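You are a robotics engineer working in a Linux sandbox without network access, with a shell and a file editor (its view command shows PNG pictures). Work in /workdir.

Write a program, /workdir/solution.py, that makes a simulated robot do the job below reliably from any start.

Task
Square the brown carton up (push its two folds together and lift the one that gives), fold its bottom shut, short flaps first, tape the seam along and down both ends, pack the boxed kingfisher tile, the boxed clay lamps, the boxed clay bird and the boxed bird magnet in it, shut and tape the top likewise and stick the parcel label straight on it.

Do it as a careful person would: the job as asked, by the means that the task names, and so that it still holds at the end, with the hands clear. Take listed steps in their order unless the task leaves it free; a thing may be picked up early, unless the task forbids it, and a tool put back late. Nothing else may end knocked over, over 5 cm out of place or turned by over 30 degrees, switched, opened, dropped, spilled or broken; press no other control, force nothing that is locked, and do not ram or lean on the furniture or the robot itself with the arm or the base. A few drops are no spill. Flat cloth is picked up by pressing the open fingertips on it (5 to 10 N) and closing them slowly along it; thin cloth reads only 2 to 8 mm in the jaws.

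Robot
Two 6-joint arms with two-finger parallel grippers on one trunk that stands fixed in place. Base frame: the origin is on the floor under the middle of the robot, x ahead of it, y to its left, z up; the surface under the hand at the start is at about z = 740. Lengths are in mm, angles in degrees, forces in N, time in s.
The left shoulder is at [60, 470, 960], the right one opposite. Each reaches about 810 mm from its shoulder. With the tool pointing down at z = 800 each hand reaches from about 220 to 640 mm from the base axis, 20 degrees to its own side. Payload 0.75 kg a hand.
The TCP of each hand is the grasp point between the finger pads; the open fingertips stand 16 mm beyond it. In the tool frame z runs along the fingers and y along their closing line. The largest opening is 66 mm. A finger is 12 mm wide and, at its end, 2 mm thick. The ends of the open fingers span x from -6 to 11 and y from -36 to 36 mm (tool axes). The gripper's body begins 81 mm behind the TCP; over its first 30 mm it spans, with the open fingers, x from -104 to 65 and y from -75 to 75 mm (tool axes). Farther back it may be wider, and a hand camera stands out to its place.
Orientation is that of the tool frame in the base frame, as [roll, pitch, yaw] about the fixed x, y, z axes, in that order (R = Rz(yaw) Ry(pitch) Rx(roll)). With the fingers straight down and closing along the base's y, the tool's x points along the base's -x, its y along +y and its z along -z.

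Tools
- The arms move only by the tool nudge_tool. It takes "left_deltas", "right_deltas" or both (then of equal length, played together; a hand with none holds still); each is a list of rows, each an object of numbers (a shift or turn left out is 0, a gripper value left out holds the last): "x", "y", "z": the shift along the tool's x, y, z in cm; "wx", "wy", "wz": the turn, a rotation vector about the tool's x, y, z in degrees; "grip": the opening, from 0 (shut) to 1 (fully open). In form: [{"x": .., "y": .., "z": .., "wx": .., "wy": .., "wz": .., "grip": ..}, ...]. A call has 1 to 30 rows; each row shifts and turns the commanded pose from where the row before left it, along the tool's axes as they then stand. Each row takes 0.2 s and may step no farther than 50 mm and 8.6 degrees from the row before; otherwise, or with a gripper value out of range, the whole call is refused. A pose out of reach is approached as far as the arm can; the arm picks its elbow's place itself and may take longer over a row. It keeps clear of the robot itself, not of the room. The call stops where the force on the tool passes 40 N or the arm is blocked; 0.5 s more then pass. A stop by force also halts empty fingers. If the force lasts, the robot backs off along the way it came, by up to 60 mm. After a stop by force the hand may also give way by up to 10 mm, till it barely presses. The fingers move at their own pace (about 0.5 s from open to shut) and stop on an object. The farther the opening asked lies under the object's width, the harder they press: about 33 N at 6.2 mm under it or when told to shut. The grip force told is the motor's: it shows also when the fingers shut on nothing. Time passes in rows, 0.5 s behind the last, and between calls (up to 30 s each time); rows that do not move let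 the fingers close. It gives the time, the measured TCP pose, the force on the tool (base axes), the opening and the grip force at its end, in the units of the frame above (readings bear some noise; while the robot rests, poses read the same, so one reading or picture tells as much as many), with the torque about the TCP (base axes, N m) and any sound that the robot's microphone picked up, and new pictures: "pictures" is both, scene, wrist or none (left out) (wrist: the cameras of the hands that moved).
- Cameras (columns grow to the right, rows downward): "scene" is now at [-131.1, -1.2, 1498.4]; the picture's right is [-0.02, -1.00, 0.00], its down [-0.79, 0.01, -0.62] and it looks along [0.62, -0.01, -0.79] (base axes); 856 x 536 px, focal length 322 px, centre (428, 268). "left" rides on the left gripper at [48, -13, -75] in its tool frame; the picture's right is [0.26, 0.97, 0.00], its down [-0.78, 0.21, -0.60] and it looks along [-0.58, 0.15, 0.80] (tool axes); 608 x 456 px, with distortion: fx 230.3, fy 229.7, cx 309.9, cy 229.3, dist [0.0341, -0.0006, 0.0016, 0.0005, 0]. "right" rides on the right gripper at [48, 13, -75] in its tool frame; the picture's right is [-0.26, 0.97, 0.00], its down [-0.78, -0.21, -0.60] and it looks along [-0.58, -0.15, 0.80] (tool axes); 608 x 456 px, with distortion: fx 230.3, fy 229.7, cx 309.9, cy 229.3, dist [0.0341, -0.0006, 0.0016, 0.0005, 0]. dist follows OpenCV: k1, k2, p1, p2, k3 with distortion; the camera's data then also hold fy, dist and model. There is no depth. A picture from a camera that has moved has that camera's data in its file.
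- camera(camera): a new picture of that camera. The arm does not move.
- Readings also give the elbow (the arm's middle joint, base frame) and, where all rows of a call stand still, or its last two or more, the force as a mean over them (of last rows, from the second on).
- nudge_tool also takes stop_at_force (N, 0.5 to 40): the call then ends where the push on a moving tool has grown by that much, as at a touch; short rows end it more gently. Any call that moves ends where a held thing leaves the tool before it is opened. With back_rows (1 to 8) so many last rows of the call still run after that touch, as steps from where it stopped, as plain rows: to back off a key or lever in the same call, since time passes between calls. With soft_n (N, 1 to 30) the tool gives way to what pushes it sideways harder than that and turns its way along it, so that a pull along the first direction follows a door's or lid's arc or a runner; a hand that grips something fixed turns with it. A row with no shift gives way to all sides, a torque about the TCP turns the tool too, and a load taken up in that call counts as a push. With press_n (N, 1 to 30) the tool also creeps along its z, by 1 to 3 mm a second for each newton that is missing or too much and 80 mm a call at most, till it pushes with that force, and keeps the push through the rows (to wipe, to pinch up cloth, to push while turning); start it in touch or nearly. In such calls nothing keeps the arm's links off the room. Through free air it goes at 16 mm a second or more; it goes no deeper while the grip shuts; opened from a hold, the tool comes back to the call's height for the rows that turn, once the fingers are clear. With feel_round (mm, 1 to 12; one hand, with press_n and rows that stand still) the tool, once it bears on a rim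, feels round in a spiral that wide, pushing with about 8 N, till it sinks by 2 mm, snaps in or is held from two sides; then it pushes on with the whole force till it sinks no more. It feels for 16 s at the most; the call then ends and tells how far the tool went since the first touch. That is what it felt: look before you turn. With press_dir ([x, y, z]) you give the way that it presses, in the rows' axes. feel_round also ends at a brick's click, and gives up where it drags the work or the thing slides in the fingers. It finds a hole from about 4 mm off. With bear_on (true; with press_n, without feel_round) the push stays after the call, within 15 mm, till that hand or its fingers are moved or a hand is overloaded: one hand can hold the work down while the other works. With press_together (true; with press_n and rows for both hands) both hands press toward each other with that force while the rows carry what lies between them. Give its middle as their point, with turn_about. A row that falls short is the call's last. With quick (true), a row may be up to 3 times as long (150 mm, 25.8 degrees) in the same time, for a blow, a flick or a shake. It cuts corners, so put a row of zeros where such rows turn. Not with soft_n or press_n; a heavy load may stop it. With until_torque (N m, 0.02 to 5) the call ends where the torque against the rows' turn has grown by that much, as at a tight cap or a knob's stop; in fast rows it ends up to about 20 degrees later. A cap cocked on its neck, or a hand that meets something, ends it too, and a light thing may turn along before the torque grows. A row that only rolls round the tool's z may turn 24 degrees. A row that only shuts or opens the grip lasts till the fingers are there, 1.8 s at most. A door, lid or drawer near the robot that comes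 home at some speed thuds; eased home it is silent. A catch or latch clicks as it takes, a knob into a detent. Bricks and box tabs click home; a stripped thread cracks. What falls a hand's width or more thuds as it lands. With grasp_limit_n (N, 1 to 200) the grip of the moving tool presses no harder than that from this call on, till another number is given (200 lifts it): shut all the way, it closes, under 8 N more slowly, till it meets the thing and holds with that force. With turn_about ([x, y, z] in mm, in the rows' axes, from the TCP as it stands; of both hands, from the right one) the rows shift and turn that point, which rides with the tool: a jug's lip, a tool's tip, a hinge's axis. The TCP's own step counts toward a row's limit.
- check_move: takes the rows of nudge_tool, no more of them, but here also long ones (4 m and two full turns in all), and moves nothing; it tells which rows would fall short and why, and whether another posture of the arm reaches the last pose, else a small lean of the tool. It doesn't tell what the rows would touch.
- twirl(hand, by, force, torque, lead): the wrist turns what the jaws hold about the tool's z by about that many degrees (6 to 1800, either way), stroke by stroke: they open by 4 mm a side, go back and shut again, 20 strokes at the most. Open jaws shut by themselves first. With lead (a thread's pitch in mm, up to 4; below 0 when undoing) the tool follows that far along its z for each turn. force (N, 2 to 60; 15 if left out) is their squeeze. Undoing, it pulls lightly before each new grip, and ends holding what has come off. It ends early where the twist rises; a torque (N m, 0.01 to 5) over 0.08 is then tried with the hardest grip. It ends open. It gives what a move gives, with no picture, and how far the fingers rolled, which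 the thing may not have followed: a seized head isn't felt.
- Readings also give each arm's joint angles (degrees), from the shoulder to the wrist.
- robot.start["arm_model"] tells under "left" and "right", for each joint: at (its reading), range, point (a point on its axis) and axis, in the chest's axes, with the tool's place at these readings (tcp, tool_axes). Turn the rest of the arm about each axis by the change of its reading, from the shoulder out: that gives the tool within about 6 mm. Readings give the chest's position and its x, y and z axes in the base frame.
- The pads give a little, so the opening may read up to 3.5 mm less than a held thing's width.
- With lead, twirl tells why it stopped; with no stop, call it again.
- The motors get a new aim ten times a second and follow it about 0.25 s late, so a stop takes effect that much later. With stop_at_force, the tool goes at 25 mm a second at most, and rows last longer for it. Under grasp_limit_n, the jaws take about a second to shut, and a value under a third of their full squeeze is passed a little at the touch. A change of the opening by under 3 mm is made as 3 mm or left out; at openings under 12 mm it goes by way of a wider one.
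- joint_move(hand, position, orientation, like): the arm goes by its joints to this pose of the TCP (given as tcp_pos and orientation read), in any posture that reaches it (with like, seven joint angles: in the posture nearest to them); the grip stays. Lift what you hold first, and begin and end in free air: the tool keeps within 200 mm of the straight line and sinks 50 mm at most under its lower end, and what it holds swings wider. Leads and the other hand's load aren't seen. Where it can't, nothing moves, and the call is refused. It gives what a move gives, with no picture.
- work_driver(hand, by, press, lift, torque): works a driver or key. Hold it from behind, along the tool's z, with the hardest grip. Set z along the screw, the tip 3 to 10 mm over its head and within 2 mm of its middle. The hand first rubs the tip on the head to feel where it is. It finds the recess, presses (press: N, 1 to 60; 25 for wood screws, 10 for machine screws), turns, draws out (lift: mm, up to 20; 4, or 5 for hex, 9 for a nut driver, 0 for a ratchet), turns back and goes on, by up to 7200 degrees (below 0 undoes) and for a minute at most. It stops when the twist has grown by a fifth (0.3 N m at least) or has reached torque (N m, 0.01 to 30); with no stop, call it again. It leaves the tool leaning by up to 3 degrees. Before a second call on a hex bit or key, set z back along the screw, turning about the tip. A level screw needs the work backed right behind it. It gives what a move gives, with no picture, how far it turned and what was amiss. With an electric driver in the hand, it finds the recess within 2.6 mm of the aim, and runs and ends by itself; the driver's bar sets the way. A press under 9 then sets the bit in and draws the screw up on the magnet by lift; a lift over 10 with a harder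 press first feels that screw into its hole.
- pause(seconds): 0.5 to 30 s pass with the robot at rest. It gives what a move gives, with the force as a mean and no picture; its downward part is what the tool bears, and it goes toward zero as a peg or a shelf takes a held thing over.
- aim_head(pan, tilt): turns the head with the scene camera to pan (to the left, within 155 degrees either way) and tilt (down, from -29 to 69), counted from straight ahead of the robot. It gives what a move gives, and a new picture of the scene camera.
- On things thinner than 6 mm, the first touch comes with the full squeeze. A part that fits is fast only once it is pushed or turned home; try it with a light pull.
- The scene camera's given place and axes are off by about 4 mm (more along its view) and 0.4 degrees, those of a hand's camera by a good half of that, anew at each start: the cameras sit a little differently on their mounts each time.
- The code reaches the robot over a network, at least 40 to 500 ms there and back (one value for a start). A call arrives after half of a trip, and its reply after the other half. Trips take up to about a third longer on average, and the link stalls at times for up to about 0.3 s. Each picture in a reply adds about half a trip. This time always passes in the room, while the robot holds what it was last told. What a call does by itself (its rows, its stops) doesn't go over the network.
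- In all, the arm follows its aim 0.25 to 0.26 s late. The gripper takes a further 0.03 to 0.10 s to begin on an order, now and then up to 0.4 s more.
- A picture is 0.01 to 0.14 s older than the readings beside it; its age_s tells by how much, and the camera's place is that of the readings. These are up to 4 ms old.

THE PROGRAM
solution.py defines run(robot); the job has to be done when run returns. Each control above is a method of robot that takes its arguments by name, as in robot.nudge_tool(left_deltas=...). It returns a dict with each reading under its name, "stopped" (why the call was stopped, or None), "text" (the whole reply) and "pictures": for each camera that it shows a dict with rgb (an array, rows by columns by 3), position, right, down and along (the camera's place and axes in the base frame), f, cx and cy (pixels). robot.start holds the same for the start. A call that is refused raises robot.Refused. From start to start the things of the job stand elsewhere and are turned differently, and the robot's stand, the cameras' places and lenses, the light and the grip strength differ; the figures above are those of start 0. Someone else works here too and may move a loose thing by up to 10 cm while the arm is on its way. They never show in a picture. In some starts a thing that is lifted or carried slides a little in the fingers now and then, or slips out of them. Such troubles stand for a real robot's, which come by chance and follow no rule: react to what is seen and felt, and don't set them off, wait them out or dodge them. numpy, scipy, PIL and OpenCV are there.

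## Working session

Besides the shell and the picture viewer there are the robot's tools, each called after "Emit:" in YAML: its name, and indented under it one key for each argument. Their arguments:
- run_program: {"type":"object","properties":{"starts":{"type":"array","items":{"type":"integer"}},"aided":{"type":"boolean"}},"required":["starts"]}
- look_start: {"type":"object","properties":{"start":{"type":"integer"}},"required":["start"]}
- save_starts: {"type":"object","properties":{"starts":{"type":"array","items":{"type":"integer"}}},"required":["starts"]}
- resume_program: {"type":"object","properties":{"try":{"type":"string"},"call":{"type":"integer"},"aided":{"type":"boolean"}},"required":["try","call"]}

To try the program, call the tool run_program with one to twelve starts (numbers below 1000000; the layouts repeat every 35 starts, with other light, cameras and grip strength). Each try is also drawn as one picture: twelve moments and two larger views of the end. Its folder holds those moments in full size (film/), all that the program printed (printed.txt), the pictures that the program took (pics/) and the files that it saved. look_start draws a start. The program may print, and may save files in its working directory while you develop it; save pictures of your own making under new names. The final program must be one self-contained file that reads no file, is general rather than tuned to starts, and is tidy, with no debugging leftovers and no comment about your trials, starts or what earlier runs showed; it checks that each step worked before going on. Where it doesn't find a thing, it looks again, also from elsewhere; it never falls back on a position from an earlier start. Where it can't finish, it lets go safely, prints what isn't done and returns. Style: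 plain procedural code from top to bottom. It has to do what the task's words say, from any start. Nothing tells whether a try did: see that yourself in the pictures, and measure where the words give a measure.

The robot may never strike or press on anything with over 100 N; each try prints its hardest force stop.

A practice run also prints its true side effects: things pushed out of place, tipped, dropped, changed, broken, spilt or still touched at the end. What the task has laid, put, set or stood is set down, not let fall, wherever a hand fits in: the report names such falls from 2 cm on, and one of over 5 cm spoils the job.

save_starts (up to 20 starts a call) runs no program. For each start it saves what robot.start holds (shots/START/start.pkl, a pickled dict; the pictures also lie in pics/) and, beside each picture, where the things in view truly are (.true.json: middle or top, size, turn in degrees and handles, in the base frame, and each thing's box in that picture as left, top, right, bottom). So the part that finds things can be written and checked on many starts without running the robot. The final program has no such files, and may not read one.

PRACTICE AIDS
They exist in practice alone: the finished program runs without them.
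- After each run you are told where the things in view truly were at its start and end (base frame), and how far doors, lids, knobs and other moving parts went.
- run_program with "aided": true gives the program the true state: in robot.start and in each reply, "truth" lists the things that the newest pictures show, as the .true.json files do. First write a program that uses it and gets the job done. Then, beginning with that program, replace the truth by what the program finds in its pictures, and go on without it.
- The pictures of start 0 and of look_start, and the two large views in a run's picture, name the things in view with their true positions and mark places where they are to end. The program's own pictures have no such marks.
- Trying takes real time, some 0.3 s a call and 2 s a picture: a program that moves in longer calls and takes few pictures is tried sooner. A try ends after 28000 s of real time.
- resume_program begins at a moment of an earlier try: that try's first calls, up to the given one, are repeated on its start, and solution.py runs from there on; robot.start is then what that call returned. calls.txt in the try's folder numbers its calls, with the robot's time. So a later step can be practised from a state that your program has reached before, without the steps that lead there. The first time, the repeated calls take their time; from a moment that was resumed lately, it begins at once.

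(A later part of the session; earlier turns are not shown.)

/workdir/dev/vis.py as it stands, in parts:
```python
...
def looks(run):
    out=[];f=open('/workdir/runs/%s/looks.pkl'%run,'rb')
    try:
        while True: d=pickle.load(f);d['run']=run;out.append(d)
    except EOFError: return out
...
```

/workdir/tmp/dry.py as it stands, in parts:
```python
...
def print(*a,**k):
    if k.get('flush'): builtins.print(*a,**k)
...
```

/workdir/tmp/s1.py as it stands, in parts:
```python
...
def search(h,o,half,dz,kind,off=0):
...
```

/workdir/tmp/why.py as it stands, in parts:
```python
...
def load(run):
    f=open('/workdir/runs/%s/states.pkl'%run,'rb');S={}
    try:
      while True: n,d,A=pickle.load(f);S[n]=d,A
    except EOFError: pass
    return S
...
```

```bash
cd /workdir && cat tmp/build.py tmp/alldry.sh dev/aided.py tmp/why.py; cat dev/rep.py | head -80
```

```text
# builds the self-contained program from src/
import glob,re,sys
out=''
for f in sorted(glob.glob('/workdir/src/*.py')):
    out+=''.join(l for l in open(f) if not l.rstrip().endswith('# DEV'))
open(sys.argv[1] if len(sys.argv)>1 else '/workdir/tmp/built.py','w').write(out)
print(len(out.split('\n')),'lines')
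python3 tmp/dry.py $(seq 0 2 34) > tmp/d0.txt & python3 tmp/dry.py $(seq 1 2 34) > tmp/d1.txt; wait; cat tmp/d0.txt tmp/d1.txt | sed 's/\[[- 0-9.]*\]//2g' | sort -n  | cut -c1-170
exec(open('/workdir/dev/h.py').read());exec(open('/workdir/dev/rep.py').read())
import traceback
NAMES='survey stand foldB tapeB roll splay pack0 pack1 pack2 pack3 foldT tapeT label check'.split()
def steps(first='survey',last='check'):
    J=JOB;NOW.flaws=[]
    for n,(_,*step) in list(zip(NAMES,J))[NAMES.index(first):NAMES.index(last)+1]:
        try: attempt(*step)
        except Exception as x:
            print('FAILED in',n,'call',NOW.n,repr(x),[(a.name,a.lineno) for a in traceback.extract_tb(x.__traceback__)][-4:]);peek();return
        ck(n)
    print('FLAWS' if NOW.flaws else 'ALL OK',NOW.flaws)
import sys,pickle
exec(open('/workdir/dev/h.py').read())
def load(run):
    f=open('/workdir/runs/%s/states.pkl'%run,'rb');S={}
    try:
      while True: n,d,A=pickle.load(f);S[n]=d,A
    except EOFError: pass
    return S
def put(S,n): NOW.__dict__.update(S[n][0]);ARM.update(S[n][1])
np.set_printoptions(precision=0)
def load2(hand,q,arm):
    p, rotation, elbow, wrist, axes = links(hand, q)
    t=lambda pt,f:np.cross(pt-SHOULDER[hand],f)@axes[1]/1000
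    return t((SHOULDER[hand] + elbow) / 2, -7.85 * Z)+t((elbow + wrist) / 2, -7.85 * Z)+t(wrist + 90 * rotation[:, 2], -8.8 * Z)+t(p + rotation @ arm.load_at, -arm.load * Z)
# dev reports: compare vision with truth (if aided), dump views for offline work
import inspect
def log(*a):
    with open('log.txt','a') as f: print('%3d'%NOW.n,*a,file=f)
def dump(kind,V,**extra):
    out=[]
    for i,v in enumerate(V):
        f='v%03d_%d_%s.png'%(NOW.n,i,v.name);cv2.imwrite(f,v.rgb[:,:,::-1]);w=SimpleNamespace(**{k:x for k,x in vars(v).items() if k not in('hsv','free','layers')});w.rgb=f;out.append(w)
    with open('looks.pkl','ab') as f: pickle.dump(dict(n=NOW.n,kind=kind,views=out,truth=copy.deepcopy(NOW.T),prior=copy.deepcopy({k:getattr(NOW,k,None) for k in('box','gun','held','packed','goods','label','origin','pinch')}),**extra),f)
def fresh(n):
    t=NOW.T.get(n);return t if t and t['n']>NOW.n-4 else None
def report(thing,match=None):
    st=[f.function for f in inspect.stack()[1:4]];who=[f for f in st if f.startswith(('find_','check_','watch_'))][0]
    if match is None:
        sh=lambda n:n[13:].replace(' bottom flap','B').replace(' top flap','T').replace('front','f').replace('back','b').replace('left','l').replace('right','r').replace(' wall','W')
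        return log('   flaps',thing.flaps,' '.join('%s=%.0f'%(sh(n),t['now']) for n,t in sorted(NOW.T.items()) if 'now' in t and fresh(n) and abs(t['now'])>1.5 and n[13:] not in('back wall','right wall')))
    (p,R),q=match;az=azimuth(R[:,0]);name=None
    if hasattr(thing,'stance'): name='brown carton'
    else:
        c=[(np.linalg.norm(np.array(t['centre'])-p),n) for n,t in NOW.T.items() if 'centre' in t and n.startswith(('boxed','blue tape','parcel')) or n=='brown carton']
        if c: name=min(c)[1]
    t=NOW.T.get(name);err=''
    if t:
        c=np.array(t['centre'],float)
        if getattr(thing,'stance','') in('bottom up','upright'): m=rot_z(t['yaw']+90)@X;c=min((c+s*m*WIDE for s in(1,-1)),key=lambda x:np.linalg.norm((x-p)[:2]))
        err='%s err %s %.1f tilt %.0f%s'%(name[-6:],(p-c)[:2],wrap(az-t['yaw'],90),t['tilt'],'' if fresh(name) else ' stale')
    log(who,getattr(thing,'stance',''),'sh%d'%thing.shear if hasattr(thing,'shear') else '','w %.2f (%.2f)'%(worth(match),q[0]),'at',p[:2].astype(int),'%.0f'%az,'moved',(p-thing.middle)[:2].round().astype(int),'%.0f'%wrap(az-thing.az),err)
    if who!='find_all': dump(who,NOW.views,thing=copy.deepcopy(thing),match=match)
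def report_gun(found):
    s='';T=fresh('blue tape gun')
    if T:
        p,R=where('right');w=R.T@(np.array(T['centre'])-np.array(T['handles'][0]));s='true %.1f'%azimuth(w[[0,2]])
    log('held gun w %.2f pitch %.1f'%(found,gun_pitch()),s,'grip',-NOW.held.axes.T@NOW.held.middle,'g',opening('right'));dump('held gun',NOW.views)
def report_good(name,grip,seen,found):
    log('held',name,'w %.2f'%found,'slid',seen[0]-grip[0],turn_of(grip[1].T@seen[1]),'g',opening('left'));dump('held good',NOW.views,name=name,grip=list(grip))
def report_label(match,across,off):
    t=fresh('parcel label');p,R=where('right');log('held label w %.2f twist %.1f aside %.1f'%(worth(match),np.degrees(np.arcsin(match[0][1][:,0]@across)),off@across),'err',t and (match[0][0]-np.array(t['centre']),t['yaw'],t['tilt']),'box az %.1f'%NOW.box.az);dump('held label',NOW.views)
def trouble():
    import traceback
    x=sys.exc_info()[1];print('\n%d MISHAP'%NOW.n,x,[(a.name,a.lineno) for a in traceback.extract_tb(x.__traceback__) if 'e_steps' in a.filename][-2:])
_find_all=find_all
def find_all(views):
    dump('survey',views);log('calib px %.2f n %d'%(NOW.calibration[0],len(NOW.calibration[1])),[NOW.error[h][6:] for h in HANDS]);NOW.calibration=None;_find_all(views)
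```

```bash
cd /workdir && awk '$1>=455 && $1<=680' runs/085_start100/log.txt | cut -c1-190 | head -120
```

```text
456 find_carton upright sh90 w 0.65 (0.45) at [353  45] -92 moved [ 1 -2] 0 carton err [ 0.1 -3.7] 1.7 tilt 90
456    flaps [ 85.5  87.  -57.  -55.5] bT=-56 fT=-59 lB=90 lT=89 lW=88 rB=90 rT=86
460 find_carton upright sh90 w 0.71 (0.49) at [353  46] -93 moved [0 0] -1 carton err [-0.4 -3.2] 0.8 tilt 90
469 find_carton upright sh90 w 0.64 (0.46) at [354  48] -92 moved [2 2] 2 carton err [-0.9 -1.4] 1.4 tilt 90
469    flaps [85.5 87.  46.5 48. ] bT=47 fB=90 fT=48 lB=90 lT=89 lW=88 rB=90 rT=88
469 == CK foldT t 1017.5
476 find_carton upright sh90 w 0.68 (0.49) at [356  49] -92 moved [2 1] 0 carton err [ 0.6 -0.4] 1.4 tilt 90
486 find_carton upright sh90 w 0.63 (0.43) at [319  41] -48 moved [-20 -24] -18 carton err [0.4 0.3] 1.6 tilt 90
486 clasp push -2.0 drift -5.7
490 find_carton upright sh90 w 0.60 (0.42) at [319  41] -49 moved [0 0] -1 carton err [-0.1  0.3] 0.6 tilt 90
498 find_carton upright sh90 w 0.63 (0.44) at [319  40] -49 moved [0 0] 1 carton err [ 0.4 -0.2] 1.3 tilt 90
508 find_carton upright sh90 w 0.70 (0.48) at [323  41] -47 moved [-17 -24] -16 carton err [0.3 0.3] 0.5 tilt 90
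508 clasp push -0.9 drift -2.7
512 find_carton upright sh90 w 0.61 (0.41) at [323  43] -48 moved [0 2] -1 carton err [0.8 2.8] -0.7 tilt 90
516 find_carton upright sh90 w 0.63 (0.43) at [323  40] -46 moved [ 0 -3] 2 carton err [ 0.3 -0.2] 1.0 tilt 90
526 find_carton upright sh90 w 0.70 (0.49) at [324  43] -45 moved [-16 -22] -15 carton err [0.3 1.3] 0.6 tilt 90
526 clasp push -0.9 drift -2.8
530 find_carton upright sh90 w 0.59 (0.39) at [323  42] -45 moved [-1  0] 0 carton err [-0.7  0.8] 0.9 tilt 90
534 find_carton upright sh90 w 0.63 (0.43) at [323  42] -45 moved [0 0] 0 carton err [-0.2  0.3] 1.1 tilt 90
544 find_carton upright sh90 w 0.70 (0.49) at [324  44] -45 moved [-16 -21] -15 carton err [-0.1  1.3] 0.3 tilt 90
544 clasp push -0.8 drift -2.9
548 find_carton upright sh90 w 0.62 (0.43) at [323  43] -44 moved [-1  0] 0 carton err [-1.1  0.8] 0.6 tilt 90
552 find_carton upright sh90 w 0.62 (0.42) at [324  43] -44 moved [0 0] 0 carton err [-0.6  0.3] 0.8 tilt 90
562 find_carton upright sh90 w 0.69 (0.48) at [326  45] -45 moved [-14 -20] -15 carton err [1.4 0.3] 0.3 tilt 90
562 clasp push -0.5 drift -2.1
566 find_carton upright sh90 w 0.63 (0.43) at [325  45] -44 moved [-1  0] 1 carton err [0.4 0.3] 1.3 tilt 90
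566 MISHAP the carton could not be moved
574 find_carton_anew upright sh90 w 0.74 (0.53) at [326  44] -45 moved [1 0] -1 carton err [ 1.3 -0. ] 0.2 tilt 90
574    flaps [85.5 87.  48.  46.5] bT=47 fT=48 lT=89 lW=89 rB=90 rT=88
581 find_carton upright sh90 w 0.64 (0.44) at [326  45] -44 moved [0 0] 1 carton err [1.3 0.5] 1.0 tilt 90
591 find_carton upright sh90 w 0.69 (0.47) at [326  47] -43 moved [-14 -18] -13 carton err [0.9 2.2] 0.5 tilt 90
591 clasp push -0.8 drift -2.6
595 find_carton upright sh90 w 0.63 (0.43) at [325  46] -43 moved [-1 -1] 1 carton err [-0.1  1.2] 1.2 tilt 90
599 find_carton upright sh90 w 0.65 (0.45) at [325  45] -43 moved [0 0] -0 carton err [-0.1  0.7] 1.0 tilt 90
609 find_carton upright sh90 w 0.68 (0.47) at [327  47] -43 moved [-13 -18] -13 carton err [1.4 1.7] 1.0 tilt 90
609 clasp push -0.4 drift -2.5
613 find_carton upright sh90 w 0.62 (0.43) at [325  46] -42 moved [-2 -1] 1 carton err [-0.1  0.7] 1.9 tilt 90
617 find_carton upright sh90 w 0.64 (0.44) at [326  47] -43 moved [1 0] -1 carton err [0.9 1.2] 1.2 tilt 90
627 find_carton upright sh90 w 0.69 (0.47) at [326  47] -43 moved [-14 -18] -13 carton err [1.  1.6] 0.2 tilt 90
627 clasp push -1.1 drift -2.9
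631 find_carton upright sh90 w 0.62 (0.43) at [325  47] -42 moved [-1  0] 1 carton err [-0.   1.1] 1.2 tilt 90
635 find_carton upright sh90 w 0.64 (0.44) at [326  47] -42 moved [0 0] -0 carton err [0.5 1.1] 0.7 tilt 90
645 find_carton upright sh90 w 0.68 (0.47) at [327  48] -43 moved [-13 -17] -13 carton err [1.5 1.1] 0.3 tilt 90
645 clasp push -1.4 drift -2.7
649 find_carton upright sh90 w 0.63 (0.44) at [325  47] -41 moved [-2  0] 1 carton err [-0.   0.6] 1.7 tilt 90
656 find_carton upright sh90 w 0.58 (0.39) at [326  47] -42 moved [1 0] -0 carton err [1.  0.1] 1.2 tilt 90
664 find_gun   w 0.78 (0.56) at [ 508 -161] -4 moved [ 26 -24] -2 pe gun err [-0.2  3.9] 0.5 tilt 0
668 find_gun   w 0.75 (0.53) at [ 508 -161] -5 moved [0 0] -0 pe gun err [-0.2  3.9] 0.2 tilt 0
```

```bash
cd /workdir && cat src/d2_find.py
```

```text
# ---------------------------------------------------------------- the things' shapes

def good_shape(good):
    """A coloured box whose top shows a picture on white and a name on the box's colour."""
    faces, (length, width, height) = list((good_faces(good) - good.middle) @ rot_z(good.az)), good.size / 2
    if good.way:
        return shape(faces, good.colour, 4)
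    tops = [oblong(-length, -0.08 * length, -width, width, height), oblong(-0.08 * length, length, -width, width, height)]
    return shape(tops + faces[1:], ["white"] + [good.colour] * 5, 4)


def gun_shape():
    """The ends of the roll, of its hub and of the roller, and the handle."""
    ends = [disc(x, y, side * z, radius) for side in (1, -1) for x, y, z, radius in ((39, 7.5, 24, 55), (39, 7.5, 25, 37), (143.5, -52.5, 25, 14))]
    low, high = oblong(-151, -22, -26, -8, -15), oblong(-151, -22, -26, -8, 15)
    handle = [low, high] + [[low[k - 1], low[k], high[k], high[k - 1]] for k in range(4)]
    return shape(ends + handle, ["orange", "blue", ""] * 2 + ["blue"] * 6, 5)


def label_shape():
    return shape([oblong(-57, 57, -38, 38, 0)], "white", 4)


def feeder_shape():
    """The label and the top of its feeder."""
    return shape([oblong(-57, 57, -38, 38, 0), oblong(-25, 86, -59, 59, -0.6)], ["white", "grey"], 4)


def carton_shape(box):
    if box.shear < 10:
        return shape([oblong(-102, 42, -126.5, 126.5, 7), oblong(48, 252, -126.5, 126.5, 10.5), oblong(-105, 255, -50, 50, 11)], "card", 9)
    return shape((carton_faces(box) - box.middle) @ rot_z(box.az), "card", 9)


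# ---------------------------------------------------------------- finding the things

def worth(match):
    """One figure for how well a shape matched: about 0.6 where it lies, 0.3 elsewhere."""
    return match[1] @ [1, 0.25]


def pose_of(thing):
    return thing.middle, rot_z(thing.az)


def note(thing, pose):
    """Give a thing its new place. Tells how far it has moved."""
    turned, shift = wrap(azimuth(pose[1][:, 0]) - thing.az), np.linalg.norm(pose[0] - thing.middle)
    thing.middle, thing.az = pose[0], thing.az + turned
    return max(shift, 1.5 * abs(turned))


def seek(views, model, thing, swing, reach=130):
    """Match a shape near a thing's last place, or farther off if it fits clearly better there."""
    near = fit(views, model, pose_of(thing), 20, 15)
    far = fit(views, model, pose_of(thing), reach, swing) if worth(near) < 0.62 else near
    return far if worth(far) > worth(near) + 0.07 else near


def lookout(hand, point, number=0):
    """Joint angles at which a hand, from a place on its own side, looks at a point."""
    place = np.array([(330, 300, 1090), (480, 330, 1060), (300, 170, 1150)][number]) * [1, -MIRROR[hand], 1] + Y * np.clip(point[1], -100, 200)
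    postures = [posture(hand, (place, tool(point - place, x=rot_z(az) @ X) @ rot_y(12))) for az in range(0, 360, 30)]
    return max(postures, key=lambda q: -99 if q is None else min(margin(q), q[4], 30) - np.abs(q - ARM[hand].q).sum() / 50)


def look_from_aside(hands, point, number=0):
    """Take hands out of the scene camera's way, open them and look at a point with all their cameras."""
    travel(**{hand: lookout(hand, point, number) for hand in hands}, grip={hand: 66 for hand in hands})
    return look("scene", *hands)


def refind(thing, model, swing, hands, movable, least=0.42):
    """Look for a thing again, from elsewhere too if it doesn't show and hands may move. Tells how far it has moved."""
    NOW.views = look("scene", *hands)
    match = seek(NOW.views, model, thing, swing)
    for number in range(3 * bool(movable)):
        if worth(match) < least:
            NOW.views = look_from_aside(movable, thing.middle, number)
            match = seek(NOW.views, model, thing, swing, 130 + 80 * number)
    report(thing, match)  # DEV
    if worth(match) < least and movable:
        raise Failed("a thing was not found")
    return note(thing, match[0]) if worth(match) >= least else 0


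def discover(views, thing, model, swing):
    """Find a thing within a wide part of the table by the scene view, then closely by the views nearest to it."""
    pose, _ = fit(views[-1:], model, pose_of(thing), 240, swing)
    near = [view for view in views[:-1] if np.all(np.abs(project(view, pose[0]) - view.middle) < view.middle - 40)]
    match = fit(sorted(near, key=lambda view: np.linalg.norm(view.eye - pose[0]))[:6] + views[-1:], model, pose, 8, 6)
    report(thing, match)  # DEV
    if worth(match) > 0.4:
        note(thing, match[0])
    else:
        refind(thing, model, swing, (), HANDS)


def find_all(views):
    """The carton lies ahead, the goods to its left, the gun and the label to its right."""
    views = [digest(view) for view in views]
    NOW.origin, NOW.box = np.array([450, 100]), carton_state([450, 100], -90, "sleeve", 2)
    discover(views, NOW.box, carton_shape(NOW.box), 30)
    x, y = NOW.origin = NOW.box.middle[:2]
    NOW.edge_height, NOW.gun_place, NOW.packed = None, None, {}
    NOW.gun = SimpleNamespace(middle=np.array([x, y - 350, BOARD + 29]), az=0)
    NOW.label = SimpleNamespace(middle=np.array([x, y - 480, BOARD + 75]), az=0)
    NOW.goods = {name: good_state(name, np.array([x, y + 290, BOARD]), 0) for name in GOODS}
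    discover(views, NOW.gun, gun_shape(), 45)
    discover(views, NOW.label, feeder_shape(), 45)
    NOW.board = NOW.label.middle + rot_z(NOW.label.az) @ Y * BOARD_BESIDE_LABEL, rot_z(NOW.label.az)
    for good in NOW.goods.values():
        discover(views, good, good_shape(good), 180)


def find_gun():
    return refind(NOW.gun, gun_shape(), 60, ["right"], ["right"])


def find_fallen_gun(near):
    """Find the gun that has slipped, on its board or on the table."""
    NOW.views = look_from_aside(HANDS, np.r_[near[:2], TABLE])
    match = max((fit(NOW.views, gun_shape(), (np.r_[near[:2], level + 29], np.eye(3)), 200, 180) for level in (TABLE, BOARD)), key=worth)
    report(NOW.gun, match)  # DEV
    if worth(match) < 0.42:
        raise Failed("the gun was not found")
    note(NOW.gun, match[0])


def find_label():
    return refind(NOW.label, feeder_shape(), 60, ["right"], ["right"])


def find_good(name):
    return refind(NOW.goods[name], good_shape(NOW.goods[name]), 180, ["left"], ["left"])


def in_carton(point):
    return NOW.box.stance == "upright" and np.all(np.abs((point - NOW.box.middle) @ rot_z(NOW.box.az))[:2] < (LONG, WIDE))


def find_fallen(name, near):
    """Find a good that has slipped or tipped: where it lies, on which of its faces, and on the table or a board."""
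    for number in range(3):
        NOW.views, options = look_from_aside(HANDS, np.r_[near[:2], TABLE], number), []
        for way, level in itertools.product(range(4), (TABLE + 3, BOARD)):
            good = good_state(name, np.r_[near[:2], level], 0, way)
            options.append((fit(NOW.views, good_shape(good), pose_of(good), 110 + 70 * number, 90 if way else 180), good))
        others = [other for key, other in {**NOW.packed, **NOW.goods}.items() if key != name] + [NOW.label]
        free = [(match, good) for match, good in options if all(np.linalg.norm((match[0][0] - other.middle)[:2]) > 30 for other in others)]
        match, good = max(free or options, key=lambda option: worth(option[0]))
        report(good, match)  # DEV
        if worth(match) > 0.42 and match[1][0] > 0.25:
            note(good, match[0])
            NOW.goods[name] = good
            return
    raise Failed("the " + name + " was not found")


def find_flat():
    return refind(NOW.box, carton_shape(NOW.box), 30, HANDS, HANDS)


def match_shear(box, shears, reach):
    """Find the carton's place together with the angle at which its walls stand, first among given angles."""
    pose = pose_of(box)
    for fine in (False, True):
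        matches = []
        for box.shear in shears:
            matches.append(fit(NOW.views, carton_shape(box), pose, reach, reach / 2.5))
        best = np.argmax([worth(match) for match in matches])
        box.shear, pose = shears[best], matches[best][0]
        shears, reach = box.shear + (shears[1] - shears[0]) * np.linspace(-0.5, 0.5, 5), 8
    report(box, matches[best])  # DEV
    note(box, pose)
    return worth(matches[best])


def find_sleeve():
    """Find the lying, squared carton. Tells how far the flap to be pinched has moved."""
    before, NOW.views = flap_grip(), look("scene", *HANDS)
    if match_shear(NOW.box, np.arange(50, 115, 12), 35) < 0.4:
        raise Failed("the squared carton was not found")
    return np.linalg.norm(flap_grip() - before)


def find_stood():
    """Find the carton just stood up, whose walls may not be square yet."""
    NOW.views = look_from_aside(HANDS, lid()[0])
    note(NOW.box, seek(NOW.views, carton_shape(NOW.box), NOW.box, 45, 160)[0])
    if match_shear(NOW.box, np.arange(78, 99, 5), 12) < 0.42:
        raise Failed("the carton does not stand")


def match_flap(views, box, k):
    """Set a flap to the angle at which its edges show best."""
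    angles, found, before = np.arange(-105, 88 if k > 1 else 135, 1.5), [], box.flaps[k]
    for box.flaps[k] in angles:
        faces, total = carton_faces(box), 0
        points, along = outline(faces[4 + k], 7)
        for view in views:
            seen = in_sight(view.eye, points, faces) & (outside(points, (faces[4 + k, :2].mean(0), rot_z(box.az), 110 * np.eye(3)[int(k < 2)])) > 25)
            if seen.any():
                blur = 1.5 * view.focal[0] / np.linalg.norm(faces[4 + k, 2] - view.eye)
                total += edge_support(view, points[seen], along[seen], np.zeros((1, 3)), blur).sum()
        found.append(total)
    box.flaps[k] = angles[np.argmax(np.array(found) - np.minimum(np.abs(angles - before) / 8, 7))]


def find_carton(movable=HANDS):
    return refind(NOW.box, carton_shape(NOW.box), 45, HANDS, movable)


def watch_taping():
    """Follow the gun in the hand, and the carton if it has clearly moved: the hands and the gun hide much of it."""
    find_held_gun(0.1)
    match = seek(NOW.views, carton_shape(NOW.box), NOW.box, 45)
    report(NOW.box, match)  # DEV
    before = pose_of(NOW.box)
    if worth(match) > 0.42 and note(NOW.box, match[0]) < 9:
        note(NOW.box, before)


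def find_flaps(*numbers):
    """Find the carton, and the angles of the flaps that were just bent."""
    box = NOW.box
    find_carton()
    for k in numbers:
        match_flap(NOW.views, box, k)
    note(box, fit(NOW.views, carton_shape(box), pose_of(box), 6, 4)[0])
    report(box)  # DEV


def find_carton_anew(hands):
    """Find the carton after a mishap, which may have left it in the stance before or after the one it was meant to have."""
    box, stances, options = NOW.box, list(STANCES), []
    NOW.views, number = look_from_aside(hands, box.middle + Z * 60), stances.index(box.stance)
    if box.stance == "sleeve":
        options = [carton_state(box.middle, box.az, "sleeve", shear) for shear in (2, 60, 75, 90)] + [carton_state(work_place(), -90, "bottom up")]
    elif box.stance != "bottom up" and not NOW.packed:
        options = [carton_state(box.middle, box.az, stance) for stance in stances[number - 1:number + 2] if stance != box.stance]
    matches = [fit(NOW.views, carton_shape(option), pose_of(option), 130, 45) for option in [box] + options]
    best = np.argmax([worth(match) for match in matches] + 0.04 * np.eye(len(matches))[0])
    NOW.box = box = ([box] + options)[best]
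    report(box, matches[best])  # DEV
    note(box, matches[best][0])
    if not STANCES[box.stance][0] and not box.taped:
        if box.stance == "bottom up" and max(box.flaps) < 25:
            match_shear(box, np.arange(78, 99, 5), 12)
        for k in (2, 3, 0, 1):
            if k > 1 or max(box.flaps[2:]) < 25:
                match_flap(NOW.views, box, k)
        report(box)  # DEV


def in_hand(hand, model, axes, middle, reach, swing):
    """Match a held thing, which may have slid and turned between the pads: its axes and middle in the tool's frame."""
    p, rotation = where(hand)
    plane = rotation[:, [2, 0, 1]]
    match = fit(NOW.views, model, (p + rotation @ middle, rotation @ axes), reach, swing, plane)
    match = fit(NOW.views, model, match[0], 4, 3, match[0][1])
    match = fit(NOW.views, model, match[0], 4, 3, plane)
    return rotation.T @ match[0][1], rotation.T @ (match[0][0] - p), worth(match)


def find_held_gun(trust=0):
    """Match the gun near where it lay in the hand, or farther off if it fits better there by more than that place is trusted."""
    NOW.views = look("scene", *HANDS)
    near, far = [in_hand("right", gun_shape(), NOW.held.axes, NOW.held.middle, *search) for search in ((6, 6), (30, 50))]
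    axes, middle, found = far if far[2] > near[2] + trust else near
    if opening("right") < 15:
        raise Failed("the gun has left the hand")
    if found > 0.35:
        grip_gun(axes, middle)
    report_gun(found)  # DEV


def holds_good(name):
    return abs(opening("left") - NOW.goods[name].size[1] + 1.5) < 5


def find_held_good(name):
    """Note the grip on a good as the newest views show it. Tells how far it has slid."""
    good = NOW.goods[name]
    if not holds_good(name):
        raise Failed("the " + name + " has left the hand")
    axes, middle, found = in_hand("left", good_shape(good), good.grip[1].T, TIP - good.grip[1].T @ good.grip[0], 20, 30)
    before, seen = good.grip, (axes.T @ (TIP - middle), axes.T)
    report_good(name, before, seen, found)  # DEV
    good.grip = seen if found > 0.35 else before
    return np.linalg.norm(good.grip[0] - before[0])


def find_packed(name):
    """See that a good lies where it was set down, else find where it has got to."""
    good, NOW.views = NOW.goods[name], look("scene", "left")
    match = fit(NOW.views[1:], good_shape(good), pose_of(good), 25, 25)
    report(good, match)  # DEV
    if worth(match) > 0.42:
        note(good, match[0])
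    else:
        find_fallen(name, lid()[0])


def taped_share():
    """The shares of the left end, the seam and the right end that show tape: it is more orange than the card beside it."""
    (top, e, m), edge, faces = lid(), LONG + 1.75, carton_faces(NOW.box)
    along = np.r_[np.linspace(-34, -10, 5) - edge, np.linspace(-96, 96, 17), np.linspace(10, 34, 5) + edge]
    middles = top + np.outer(np.clip(along, -edge, edge), e) - np.outer(np.maximum(np.abs(along) - edge, 0), Z)
    normals = np.where(np.abs(along)[:, None] > edge, np.outer(np.sign(along), e), Z)
    points, taped = middles[:, None] + np.outer([-55, -45, -12, -6, 6, 12, 45, 55], m), np.zeros(len(along), bool)
    for view in NOW.views:
        pixels, sight = project(view, points), view.eye - middles
        light = np.log(cv2.GaussianBlur(view.rgb, (0, 0), 0.8).astype(np.float32) + 10)
        view.layers["tint", 0] = light[..., 0] - light[..., 2]
        tint = sample(view, "tint", pixels)
        shown = (sample(view, "free", pixels).min(1) > 0.9) & ((sight * normals).sum(1) > 0.15 * np.linalg.norm(sight, axis=1))
        taped |= shown & in_sight(view.eye, middles, faces) & (tint[:, 2:6].min(1) - np.median(tint[:, [0, 1, 6, 7]], axis=1) > 0.3)
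    return np.array([taped[:5].mean(), taped[5:-5].mean(), taped[-5:].mean()])


def taped_parts():
    """Look, from elsewhere too, whether the left end, the whole seam and the right end are taped."""
    shares = np.zeros(3)
    for number in range(2):
        if not all(shares > (0.79, 0.95, 0.79)):
            NOW.views = look_from_aside(HANDS, lid()[0] - Z * 20, number)
            note(NOW.box, fit(NOW.views, carton_shape(NOW.box), pose_of(NOW.box), 8, 5)[0])
            shares = np.maximum(shares, taped_share())
            log("tape", shares * 100);dump("tape", NOW.views)  # DEV
    return shares > (0.79, 0.95, 0.79)


def find_held_label():
    """How far the label in the right hand is turned to the side and set off to the side, seen from above."""
    NOW.views, (p, rotation), matches = look("scene", "left"), where("right"), []
    across = unit(cross(rotation[:, 2], Z))
    for droop in (4, 13, 22, 31):
        along = turn(across * -droop) @ rotation[:, 2]
        axes = np.column_stack([along, -across, cross(along, -across)])
        matches.append(fit(NOW.views, label_shape(), (p + rotation @ TIP + along * 38, axes), 16, 14, axes))
    (middle, axes), _ = match = max(matches, key=worth)
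    report_label(match, across, middle - p)  # DEV
    if worth(match) < 0.3:
        ARM["right"].holds = None
        raise Failed("the label is not in the hand")
    return np.degrees(np.arcsin(axes[:, 0] @ across)), (middle - p) @ across


def label_is_straight():
    """Look for the label on the carton's top."""
    top, e, m = lid()
    NOW.views = look_from_aside(HANDS, top)
    note(NOW.box, fit(NOW.views, carton_shape(NOW.box), pose_of(NOW.box), 20, 10)[0])
    match = fit(NOW.views, label_shape(), (lid()[0] - m * 32, rot_z(NOW.box.az)), 35, 25)
    log("label on top w %.2f" % worth(match), (match[0][0] - lid()[0]) @ rot_z(NOW.box.az), wrap(azimuth(match[0][1][:, 0]) - NOW.box.az));dump("end", NOW.views)  # DEV
    return worth(match) > 0.4 and abs(wrap(azimuth(match[0][1][:, 0]) - NOW.box.az)) < 6
```

```bash
cd /workdir && cat dev/pic.py; sed -n 470,490p runs/085_start100/calls.txt | cut -c1-260; cat tmp/lay.py | head -30
```

```text
# usage: pic.py run n:cam[:crop] ...   -> tmp/a.png (dumped views nearest to call n)
import sys,glob,cv2,numpy as np
run=sys.argv[1];ims=[]
for a in sys.argv[2:]:
    if ':' not in a: run=a;continue
    n,cam,*c=a.split(':');F=glob.glob('/workdir/runs/%s/v*_%s.png'%(run,{'s':'scene','l':'left','r':'right'}[cam]))
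    f=min(F,key=lambda f:abs(int(f.split('/v')[-1].split('_')[0])-int(n)));im=cv2.imread(f)
    if cam=='s':
        x0,y0,w=map(int,c[0].split(',')) if c else (210,100,440);im=im[y0:y0+w*3//4,x0:x0+w]
    im=cv2.resize(im,(440,330),interpolation=cv2.INTER_AREA if im.shape[1]>440 else cv2.INTER_CUBIC);cv2.putText(im,f.split('/')[-1][1:4],(4,18),0,.6,(255,0,255),2);ims.append(im)
k=min(3,len(ims));ims+=[0*ims[0]]*(-len(ims)%k)
cv2.imwrite('/workdir/tmp/a.png',np.vstack([np.hstack(ims[i:i+k]) for i in range(0,len(ims),k)]))
470 1023.4 s nudge_tool
471 1025.1 s joint_move
472 1027.3 s nudge_tool
473 1029.2 s nudge_tool
474 1029.7 s camera
475 1030.4 s camera
476 1031.0 s camera
477 1033.1 s nudge_tool
478 1035.0 s nudge_tool
479 1037.0 s nudge_tool
480 1038.5 s nudge_tool
481 1040.0 s nudge_tool
482 1045.2 s nudge_tool
483 1046.9 s nudge_tool
484 1047.4 s camera
485 1048.0 s camera
486 1048.7 s camera
487 1051.3 s nudge_tool
488 1051.7 s camera
489 1052.4 s camera
490 1053.1 s camera
import json,numpy as np
LAY={}
for s in range(35):
    T={}
    for c in('scene','left','right'):
        try:
            for t in json.load(open(f'/workdir/shots/{s}/pics/000_{c}.true.json'))['things']: T.setdefault(t['name'],t)
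        except FileNotFoundError: pass
    LAY[s]=T
if __name__=='__main__':
  for s,T in LAY.items():
    f=lambda n:('%4d %4d %4d'%(*T[n]['centre'][:2],T[n]['yaw'])) if n in T else '   -    -    -'
    print('%2d'%s,'carton',f('brown carton'),'| gun',f('blue tape gun'),'| label',f('parcel label'),'| board',f('order ware board'),[n for n in T if 'carton' not in n and 'boxed' not in n and n not in('blue tape gun','parcel label','order ware board')])
```

```bash
cd /workdir && python dev/pic.py 085_start100 476:s 486:s 486:l 486:r 490:s 490:r && python tmp/lay.py | cut -c1-200
```

```text
 0 carton  466   71  -82 | gun    -    -    - | label  482 -431  -93 | board  487  341  -93 []
 1 carton  426  110  -88 | gun    -    -    - | label  429 -378  -92 | board  430  384  -88 []
 2 carton  426  198  -83 | gun  435 -142    4 | label  451 -273  -86 | board  425  479  -95 []
 3 carton  482   99  -88 | gun  463 -239    4 | label  479 -371  -86 | board  484  378  -89 []
 4 carton  415   11  -81 | gun    -    -    - | label  432 -473  -93 | board  445  301  -86 []
 5 carton  481   15 -100 | gun    -    -    - | label  464 -457  -93 | board  475  280  -90 []
 6 carton  427   -9 -101 | gun    -    -    - | label  422 -487  -99 | board  442  295  -95 []
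 7 carton  479   98 -104 | gun    -    -    - | label  469 -381  -92 | board  482  386  -87 []
 8 carton  451    2  -80 | gun    -    -    - | label  499 -486  -85 | board  454  282  -89 []
 9 carton  420  110  -90 | gun    -    -    - | label  400 -380 -105 | board  409  374  -89 []
10 carton  418  206  -85 | gun  412 -136    3 | label  427 -268  -87 | board  428  472  -93 ['packing ware board']
11 carton    -    -    - | gun  474 -301  -15 | label  447 -431 -105 | board  484  333  -96 []
12 carton  484   70  -89 | gun  485 -296   -4 | label  482 -428  -94 | board  471  348  -90 []
13 carton  487   54  -91 | gun    -    -    - | label  477 -420  -96 | board  489  352  -86 ['yellow kingfisher t-shirt']
14 carton  476  155  -85 | gun  481 -185    1 | label  490 -317  -89 | board  466  435  -93 []
15 carton  410   95  -84 | gun  413 -252    2 | label  424 -384  -88 | board  444  371  -88 []
16 carton  472   39  -94 | gun  489 -291   -3 | label  490 -423  -93 | board  488  329  -92 []
17 carton  426   57  -91 | gun    -    -    - | label  425 -424  -89 | board  424  327  -91 []
18 carton  454  181  -92 | gun  482 -202   -5 | label  477 -335  -95 | board    -    -    - []
19 carton  405    3 -104 | gun    -    -    - | label  405 -483 -102 | board  439  288  -93 []
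20 carton  435   39  -90 | gun  422 -301    4 | label  438 -433  -86 | board    -    -    - []
21 carton  484   43  -93 | gun  479 -293   -8 | label  467 -425  -98 | board  482  335  -86 []
22 carton  470   60  -95 | gun    -    -    - | label  496 -409  -92 | board  478  333  -89 []
23 carton  474   65 -103 | gun    -    -    - | label  468 -424  -97 | board  457  349  -95 []
24 carton  399  105  -90 | gun  416 -226    0 | label  422 -358  -90 | board  426  387  -92 []
25 carton  416  166  -89 | gun  432 -199   -6 | label  424 -332  -96 | board  432  445  -83 []
26 carton  468  175  -78 | gun  460 -175   -1 | label  465 -308  -91 | board  481  451  -93 ['packing ware board']
27 carton  431  168  -96 | gun  418 -190   11 | label  449 -319  -79 | board  410  440  -86 []
28 carton  448   -1  -94 | gun    -    -    - | label  486 -475  -94 | board  456  289  -93 []
29 carton  470   53 -103 | gun    -    -    - | label  480 -434  -96 | board  473  324  -93 []
30 carton  466  204  -97 | gun  483 -141   -3 | label  482 -274  -93 | board  463  478  -88 ['packing ware board']
31 carton  483   56  -89 | gun    -    -    - | label  461 -432  -92 | board  493  335  -95 []
32 carton  454   88  -97 | gun  472 -265    4 | label  486 -397  -86 | board  476  389  -98 []
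33 carton  463   39  -90 | gun  465 -294   -3 | label  465 -427  -93 | board  466  331  -92 []
34 carton  449  169 -101 | gun  460 -207    5 | label  477 -339  -85 | board  470  446  -91 []
```

View /workdir/tmp/a.png

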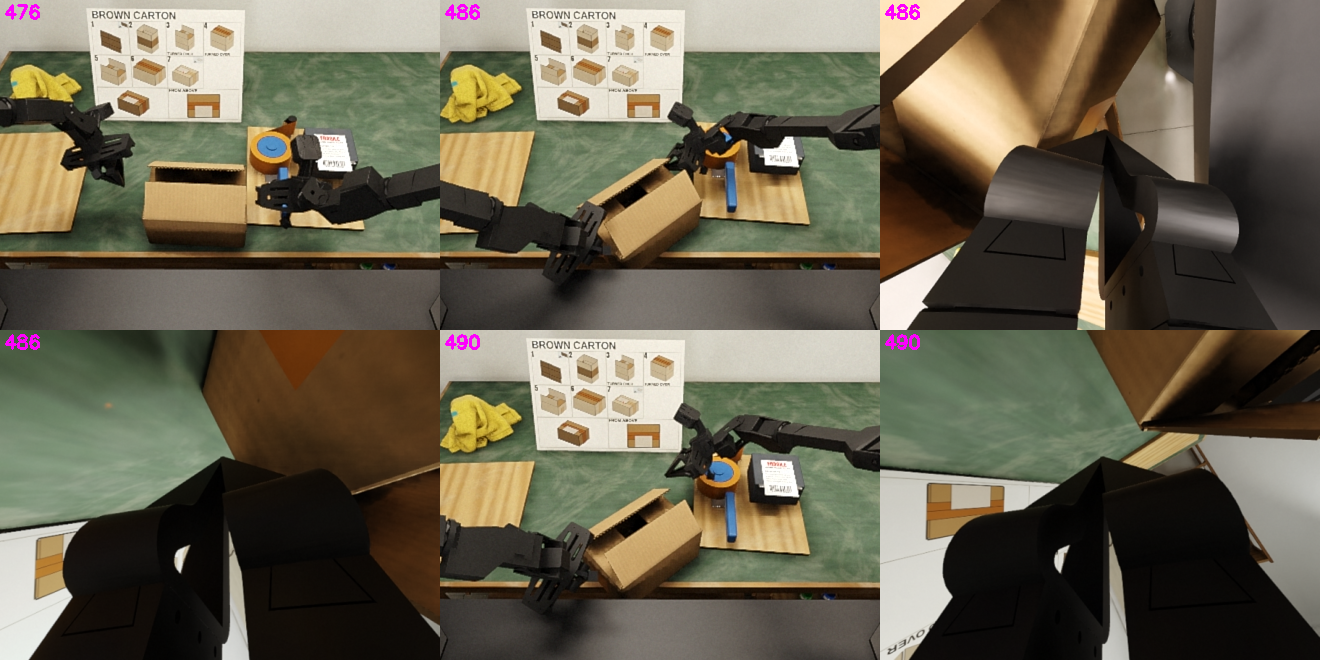

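```bash
cd /workdir && cat > tmp/brd.py <<'E'
import glob,pickle,numpy as np,re
from types import SimpleNamespace
seen={}
for f in sorted(glob.glob('runs/*/looks.pkl')):
    s=int(re.search(r'start(\d+)',f).group(1))
    if s%35 in seen: continue
    try: d=pickle.load(open(f,'rb'))
    except Exception as x: continue
    if d['kind']!='survey': continue
    T=d['truth']
    if 'packing ware board' in T and 'blue tape gun' in T: seen[s%35]=T
def rz(a): a=np.radians(a);return np.array([[np.cos(a),-np.sin(a)],[np.sin(a),np.cos(a)]])
for s,T in sorted(seen.items()):
    b,l,g,c,o=[T.get(n) for n in('packing ware board','parcel label','blue tape gun','brown carton','order ware board')]
    R=rz(b['yaw']+90);B=np.array(b['centre'][:2])
    print('%2d'%s,'board',B.round(),b['yaw'],b.get('size'),'label',((np.array(l['centre'][:2])-B)@R).round(),'%.0f'%(l['yaw']-b['yaw']),'gun',((np.array(g['centre'][:2])-B)@R).round(),'%.0f'%(g['yaw']-b['yaw']-90),'carton',np.round(c['centre'][:2]),'%.0f'%c['yaw'],(B-c['centre'][:2]).round(),(np.array(o['centre'][:2])-c['centre'][:2]).round(),'%.0f'%o['yaw'])
E
python tmp/brd.py; cat src/d1_match.py
```

```text
 0 board [ 480. -365.] -93.0 [270.0, 320.0, 12.0] label [  5. -66.] 0 gun [-3. 67.] 0 carton [466.  71.] -82 [  14. -436.] [ 21. 270.] -93
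 1 board [ 427. -312.] -92.0 [270.0, 320.0, 12.0] label [  4. -66.] 0 gun [-2. 67.] 0 carton [426. 110.] -88 [   1. -422.] [  4. 274.] -88
 2 board [ 441. -208.] -86.0 [270.0, 320.0, 12.0] label [  5. -67.] 0 gun [-1. 66.] 0 carton [427. 198.] -83 [  14. -406.] [ -2. 281.] -95
 4 board [ 430. -407.] -93.0 [270.0, 320.0, 12.0] label [  5. -66.] 0 gun [-2. 67.] 0 carton [415.  11.] -81 [  15. -418.] [ 30. 290.] -86
 5 board [ 462. -391.] -93.0 [270.0, 320.0, 12.0] label [  5. -66.] 0 gun [-1. 67.] 0 carton [481.  15.] -100 [ -19. -406.] [ -6. 265.] -90
 7 board [ 466. -315.] -92.0 [270.0, 320.0, 12.0] label [  5. -66.] 0 gun [-0. 66.] 0 carton [479.  98.] -104 [ -13. -413.] [  3. 288.] -87
10 board [ 418. -203.] -87.0 [270.0, 320.0, 12.0] label [  6. -65.] 0 gun [-2. 67.] 0 carton [418. 206.] -85 [   0. -409.] [ 10. 266.] -93
12 board [ 482. -362.] -94.0 [270.0, 320.0, 12.0] label [  5. -66.] 0 gun [-2. 66.] 0 carton [484.  70.] -89 [  -2. -432.] [-13. 278.] -90
13 board [ 479. -353.] -96.0 [270.0, 320.0, 12.0] label [  5. -67.] 0 gun [-1. 66.] 0 carton [487.  54.] -91 [  -8. -407.] [  2. 298.] -86
16 board [ 488. -357.] -93.0 [270.0, 320.0, 12.0] label [  6. -67.] 0 gun [-2. 66.] 0 carton [472.  39.] -94 [  16. -396.] [ 16. 290.] -92
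17 board [ 419. -358.] -89.0 [270.0, 320.0, 12.0] label [  5. -66.] 0 gun [-2. 66.] 0 carton [426.  57.] -91 [  -7. -415.] [ -2. 270.] -91
19 board [ 414. -417.] -102.0 [270.0, 320.0, 12.0] label [  5. -66.] 0 gun [-1. 66.] 0 carton [405.   3.] -104 [   9. -420.] [ 34. 285.] -93
21 board [ 471. -359.] -98.0 [270.0, 320.0, 12.0] label [  5. -66.] 0 gun [-1. 66.] 0 carton [483.  43.] -93 [ -12. -402.] [ -1. 293.] -86
24 board [ 417. -292.] -90.0 [270.0, 320.0, 12.0] label [  5. -66.] 0 gun [-1. 66.] 0 carton [399. 105.] -90 [  18. -397.] [ 27. 282.] -92
26 board [ 461. -242.] -91.0 [270.0, 320.0, 12.0] label [  5. -66.] 0 gun [-2. 67.] 0 carton [468. 175.] -78 [  -7. -417.] [ 13. 276.] -93
30 board [ 481. -208.] -93.0 [270.0, 320.0, 12.0] label [  4. -66.] 0 gun [-2. 67.] 0 carton [466. 204.] -97 [  15. -412.] [ -3. 274.] -88
32 board [ 477. -331.] -86.0 [270.0, 320.0, 12.0] label [  4. -66.] 0 gun [-0. 66.] 0 carton [454.  88.] -97 [  23. -419.] [ 22. 301.] -98
33 board [ 464. -361.] -93.0 [270.0, 320.0, 12.0] label [  4. -66.] 0 gun [-3. 67.] 0 carton [463.  39.] -90 [   1. -400.] [  3. 292.] -92


# ---------------------------------------------------------------- matching shapes to pictures

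COLOURS = {"teal": (155, 195, 0.17, 1, 0.15, 1), "red": (-15, 18, 0.35, 1, 0.15, 1), "yellow": (44, 62, 0.55, 1, 0.25, 1),
           "white": (-60, 300, 0, 0.2, 0.55, 1), "grey": (-60, 300, 0, 0.22, 0, 0.62), "blue": (198, 230, 0.33, 1, 0.15, 1),
           "orange": (18, 46, 0.62, 1, 0.25, 1), "card": (22, 52, 0.25, 0.8, 0.15, 1)}  # ranges of hue, saturation, value


def digest(view):
    """Add to a view its colours, its edges' doubled directions, and where the arms leave it free."""
    rgb = cv2.GaussianBlur(view.rgb.astype(np.float32) / 255, (0, 0), 0.6)
    view.hsv = cv2.cvtColor(rgb, cv2.COLOR_RGB2HSV)
    view.hsv[..., 0] -= 360 * (view.hsv[..., 0] > 300)
    arms = np.zeros(rgb.shape[:2], np.uint8)
    for hand, (q, width) in view.arms.items():
        middles, sizes = balls(hand, q, width)
        middles, sizes = np.vstack([middles, np.linspace(SHOULDER[hand], links(hand, q)[2], 6)]), np.r_[sizes, [55] * 6]
        for pixel, depth, size in zip(project(view, middles), (middles - view.eye) @ view.axes[:, 2], sizes):
            if depth > 15 and np.abs(pixel).max() < 3000:
                cv2.circle(arms, tuple(map(int, pixel)), int(view.focal[0] * (size * 1.3 + 10) / depth), 1, -1)
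    dark = (view.hsv[..., 2] < 0.14) | (view.hsv[..., 2] < 0.42) & (view.hsv[..., 1] < 0.33) & (np.abs(view.hsv[..., 0] - 105) > 40)
    view.free = 1 - cv2.dilate(cv2.morphologyEx(arms * dark, cv2.MORPH_OPEN, np.ones((2, 2))), np.ones((5, 5))).astype(np.float32)
    gx, gy = [cv2.Sobel(np.log(rgb + 0.12), -1, dx, 1 - dx, scale=1 / 8) for dx in (1, 0)]
    xx, yy, xy = (gx * gx).mean(2), (gy * gy).mean(2), (gx * gy).mean(2)
    steep = np.sqrt(xx + yy) + 1e-6
    view.layers = {("edges", 0): np.dstack([yy - xx, -2 * xy]) * (view.free / steep / (steep + 0.05))[..., None], ("free", 0): view.free}
    return view


def look(*names):
    return [digest(picture(name)) for name in names]


def sample(view, name, pixels, blur=0):
    """The edges, the free share or a colour's share at rows of pixels, blurred by about so many pixels."""
    level = int(np.clip(np.round(np.log2(blur + 1e-3)) + 1, 0, 6))
    if (name, 0) not in view.layers:
        view.layers[name, 0] = cv2.inRange(view.hsv, COLOURS[name][::2], COLOURS[name][1::2]) * view.free / 255
    if (name, level) not in view.layers:
        view.layers[name, level] = cv2.GaussianBlur(view.layers[name, 0], (0, 0), 2 ** (level - 1))
    return cv2.remap(view.layers[name, level], np.clip(pixels, -9, 9999).astype(np.float32), None, cv2.INTER_LINEAR)


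def outline(corners, step):
    """Points along the sides of a polygon, and the side's direction at each."""
    sides = np.roll(corners, -1, 0) - corners
    lengths = np.linalg.norm(sides, axis=1)
    count = int(lengths.sum() / step) + 1
    side, share = np.divmod(np.interp((np.arange(count) + 0.5) / count * lengths.sum(), np.r_[0, np.cumsum(lengths)], np.arange(len(sides) + 1)), 1)
    side = side.astype(int)
    return corners[side] + sides[side] * share[:, None], sides[side] / lengths[side, None]


def shape(faces, colours, step):
    """Convex faces with marks on them: points on their edges, and points within that are to have their colours."""
    faces, colours = [np.asarray(face, float) for face in faces], np.broadcast_to(colours, len(faces))
    edges, within = [outline(face, step) for face in faces], {}
    for face, colour in zip(faces, colours):
        for share in (0.85, 0.5) if colour else ():
            within.setdefault(colour, []).append(outline(face.mean(0) + (face - face.mean(0)) * share, step * 2)[0])
    points, along = map(np.vstack, zip(*edges))
    return SimpleNamespace(faces=faces, marks={"edges": points, **{name: np.vstack(p) for name, p in within.items()}}, along=along)


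def in_sight(eye, points, faces):
    """Which points no face hides from the eye."""
    seen, lines = np.ones(len(points), bool), points - eye
    for face in faces:
        sides = np.roll(face, -1, 0) - face
        normal = unit(cross(sides[0], sides[1]))
        inward = np.cross(normal, sides) / np.linalg.norm(sides, axis=1, keepdims=True)
        height, beyond = (eye - face[0]) @ normal, (points - face[0]) @ normal
        behind = np.flatnonzero(beyond * np.sign(height) < -0.4)
        through = eye + lines[behind] * (height / (height - beyond[behind]))[:, None]
        seen[behind[(through @ inward.T - (face * inward).sum(1)).min(1) > -0.5]] = False
    return seen


def edge_support(view, points, along, shifts, blur):
    """For each shift and each point: how well the picture has an edge there that runs the given way."""
    way = project(view, points + along) - project(view, points)
    double = 2 * np.arctan2(way[:, 1], way[:, 0])
    return (sample(view, "edges", project(view, points + shifts[:, None]), blur) * np.column_stack([np.cos(double), np.sin(double)])).sum(2)


def visible(views, model, pose):
    return [{name: in_sight((view.eye - pose[0]) @ pose[1], points, model.faces) for name, points in model.marks.items()} for view in views]


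def support(views, model, pose, sight, shifts, blur):
    """For each shift of a posed shape: the edge and the colour found at its marks; and how many of each are in view."""
    found, counts = np.zeros((2, len(shifts))), np.zeros(2)
    for view, seen in zip(views, sight):
        pixels = blur * view.focal[0] / np.linalg.norm(pose[0] - view.eye)
        for name, points in model.marks.items():
            if seen[name].any():
                points, kind = pose[0] + points[seen[name]] @ pose[1].T, int(name != "edges")
                if kind:
                    found[1] += sample(view, name, project(view, points + shifts[:, None]), pixels).sum(1)
                else:
                    found[0] += edge_support(view, points, model.along[seen[name]] @ pose[1].T, shifts, pixels).sum(1) * max(1, pixels / 2) ** 0.7
                counts[kind] += sample(view, "free", project(view, points[None])).sum()
    return found, counts


def fit(views, model, pose, reach, swing, plane=np.eye(3), coarse=None):
    """Shift a shape within a plane and turn it there, from coarse to fine, till it matches the views.

    Gives its pose, and the shares of its edges and of its colours that the views show.
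    """
    size, step = np.linalg.norm(model.marks["edges"], axis=1).mean(), min(max(reach / 5, 2), 8 + reach / 60)
    weights = np.array([1, 0.4 * len(model.marks["edges"]) / max(1, sum(map(len, model.marks.values())) - len(model.marks["edges"]))])
    best, used = [(0, pose)], coarse or views
    while step > 0.25:
        across, turns = np.arange(-round(reach / step), round(reach / step) + 1) * step, int(np.ceil(np.radians(swing) * size / step))
        shifts, found = np.stack(np.meshgrid(across, across, 0), -1).reshape(-1, 3) @ plane.T, []
        for _, (p, rotation) in best:
            sights = {}
            for angle in np.linspace(-swing, swing, 2 * turns + 1):
                turned, key = (p, turn(plane[:, 2] * angle) @ rotation), round(angle / 40)
                sights[key] = sights.get(key) or visible(used, model, turned)
                worth = weights @ support(used, model, turned, sights[key], shifts, step * 0.55)[0]
                found += [(worth[k], (p + shifts[k], turned[1])) for k in np.argsort(-worth)[:1 + len(shifts) // 300]]
        best = []
        for worth, (p, rotation) in sorted(found, key=lambda item: -item[0])[:300]:
            if len(best) < step - 1.5 * bool(best) and all(np.linalg.norm(p - q) + np.linalg.norm(rotation - r) * size > 3 * step for _, (q, r) in best) or not best:
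                best.append((worth, (p, rotation)))
        used, step = views, step / 2
        reach, swing = 2 * step, min(swing, np.degrees(2 * step / size))
    pose = best[0][1]
    found, counts = support(views, model, pose, visible(views, model, pose), np.zeros((1, 3)), 0.5)
    return pose, found[:, 0] / (counts + 10)
```

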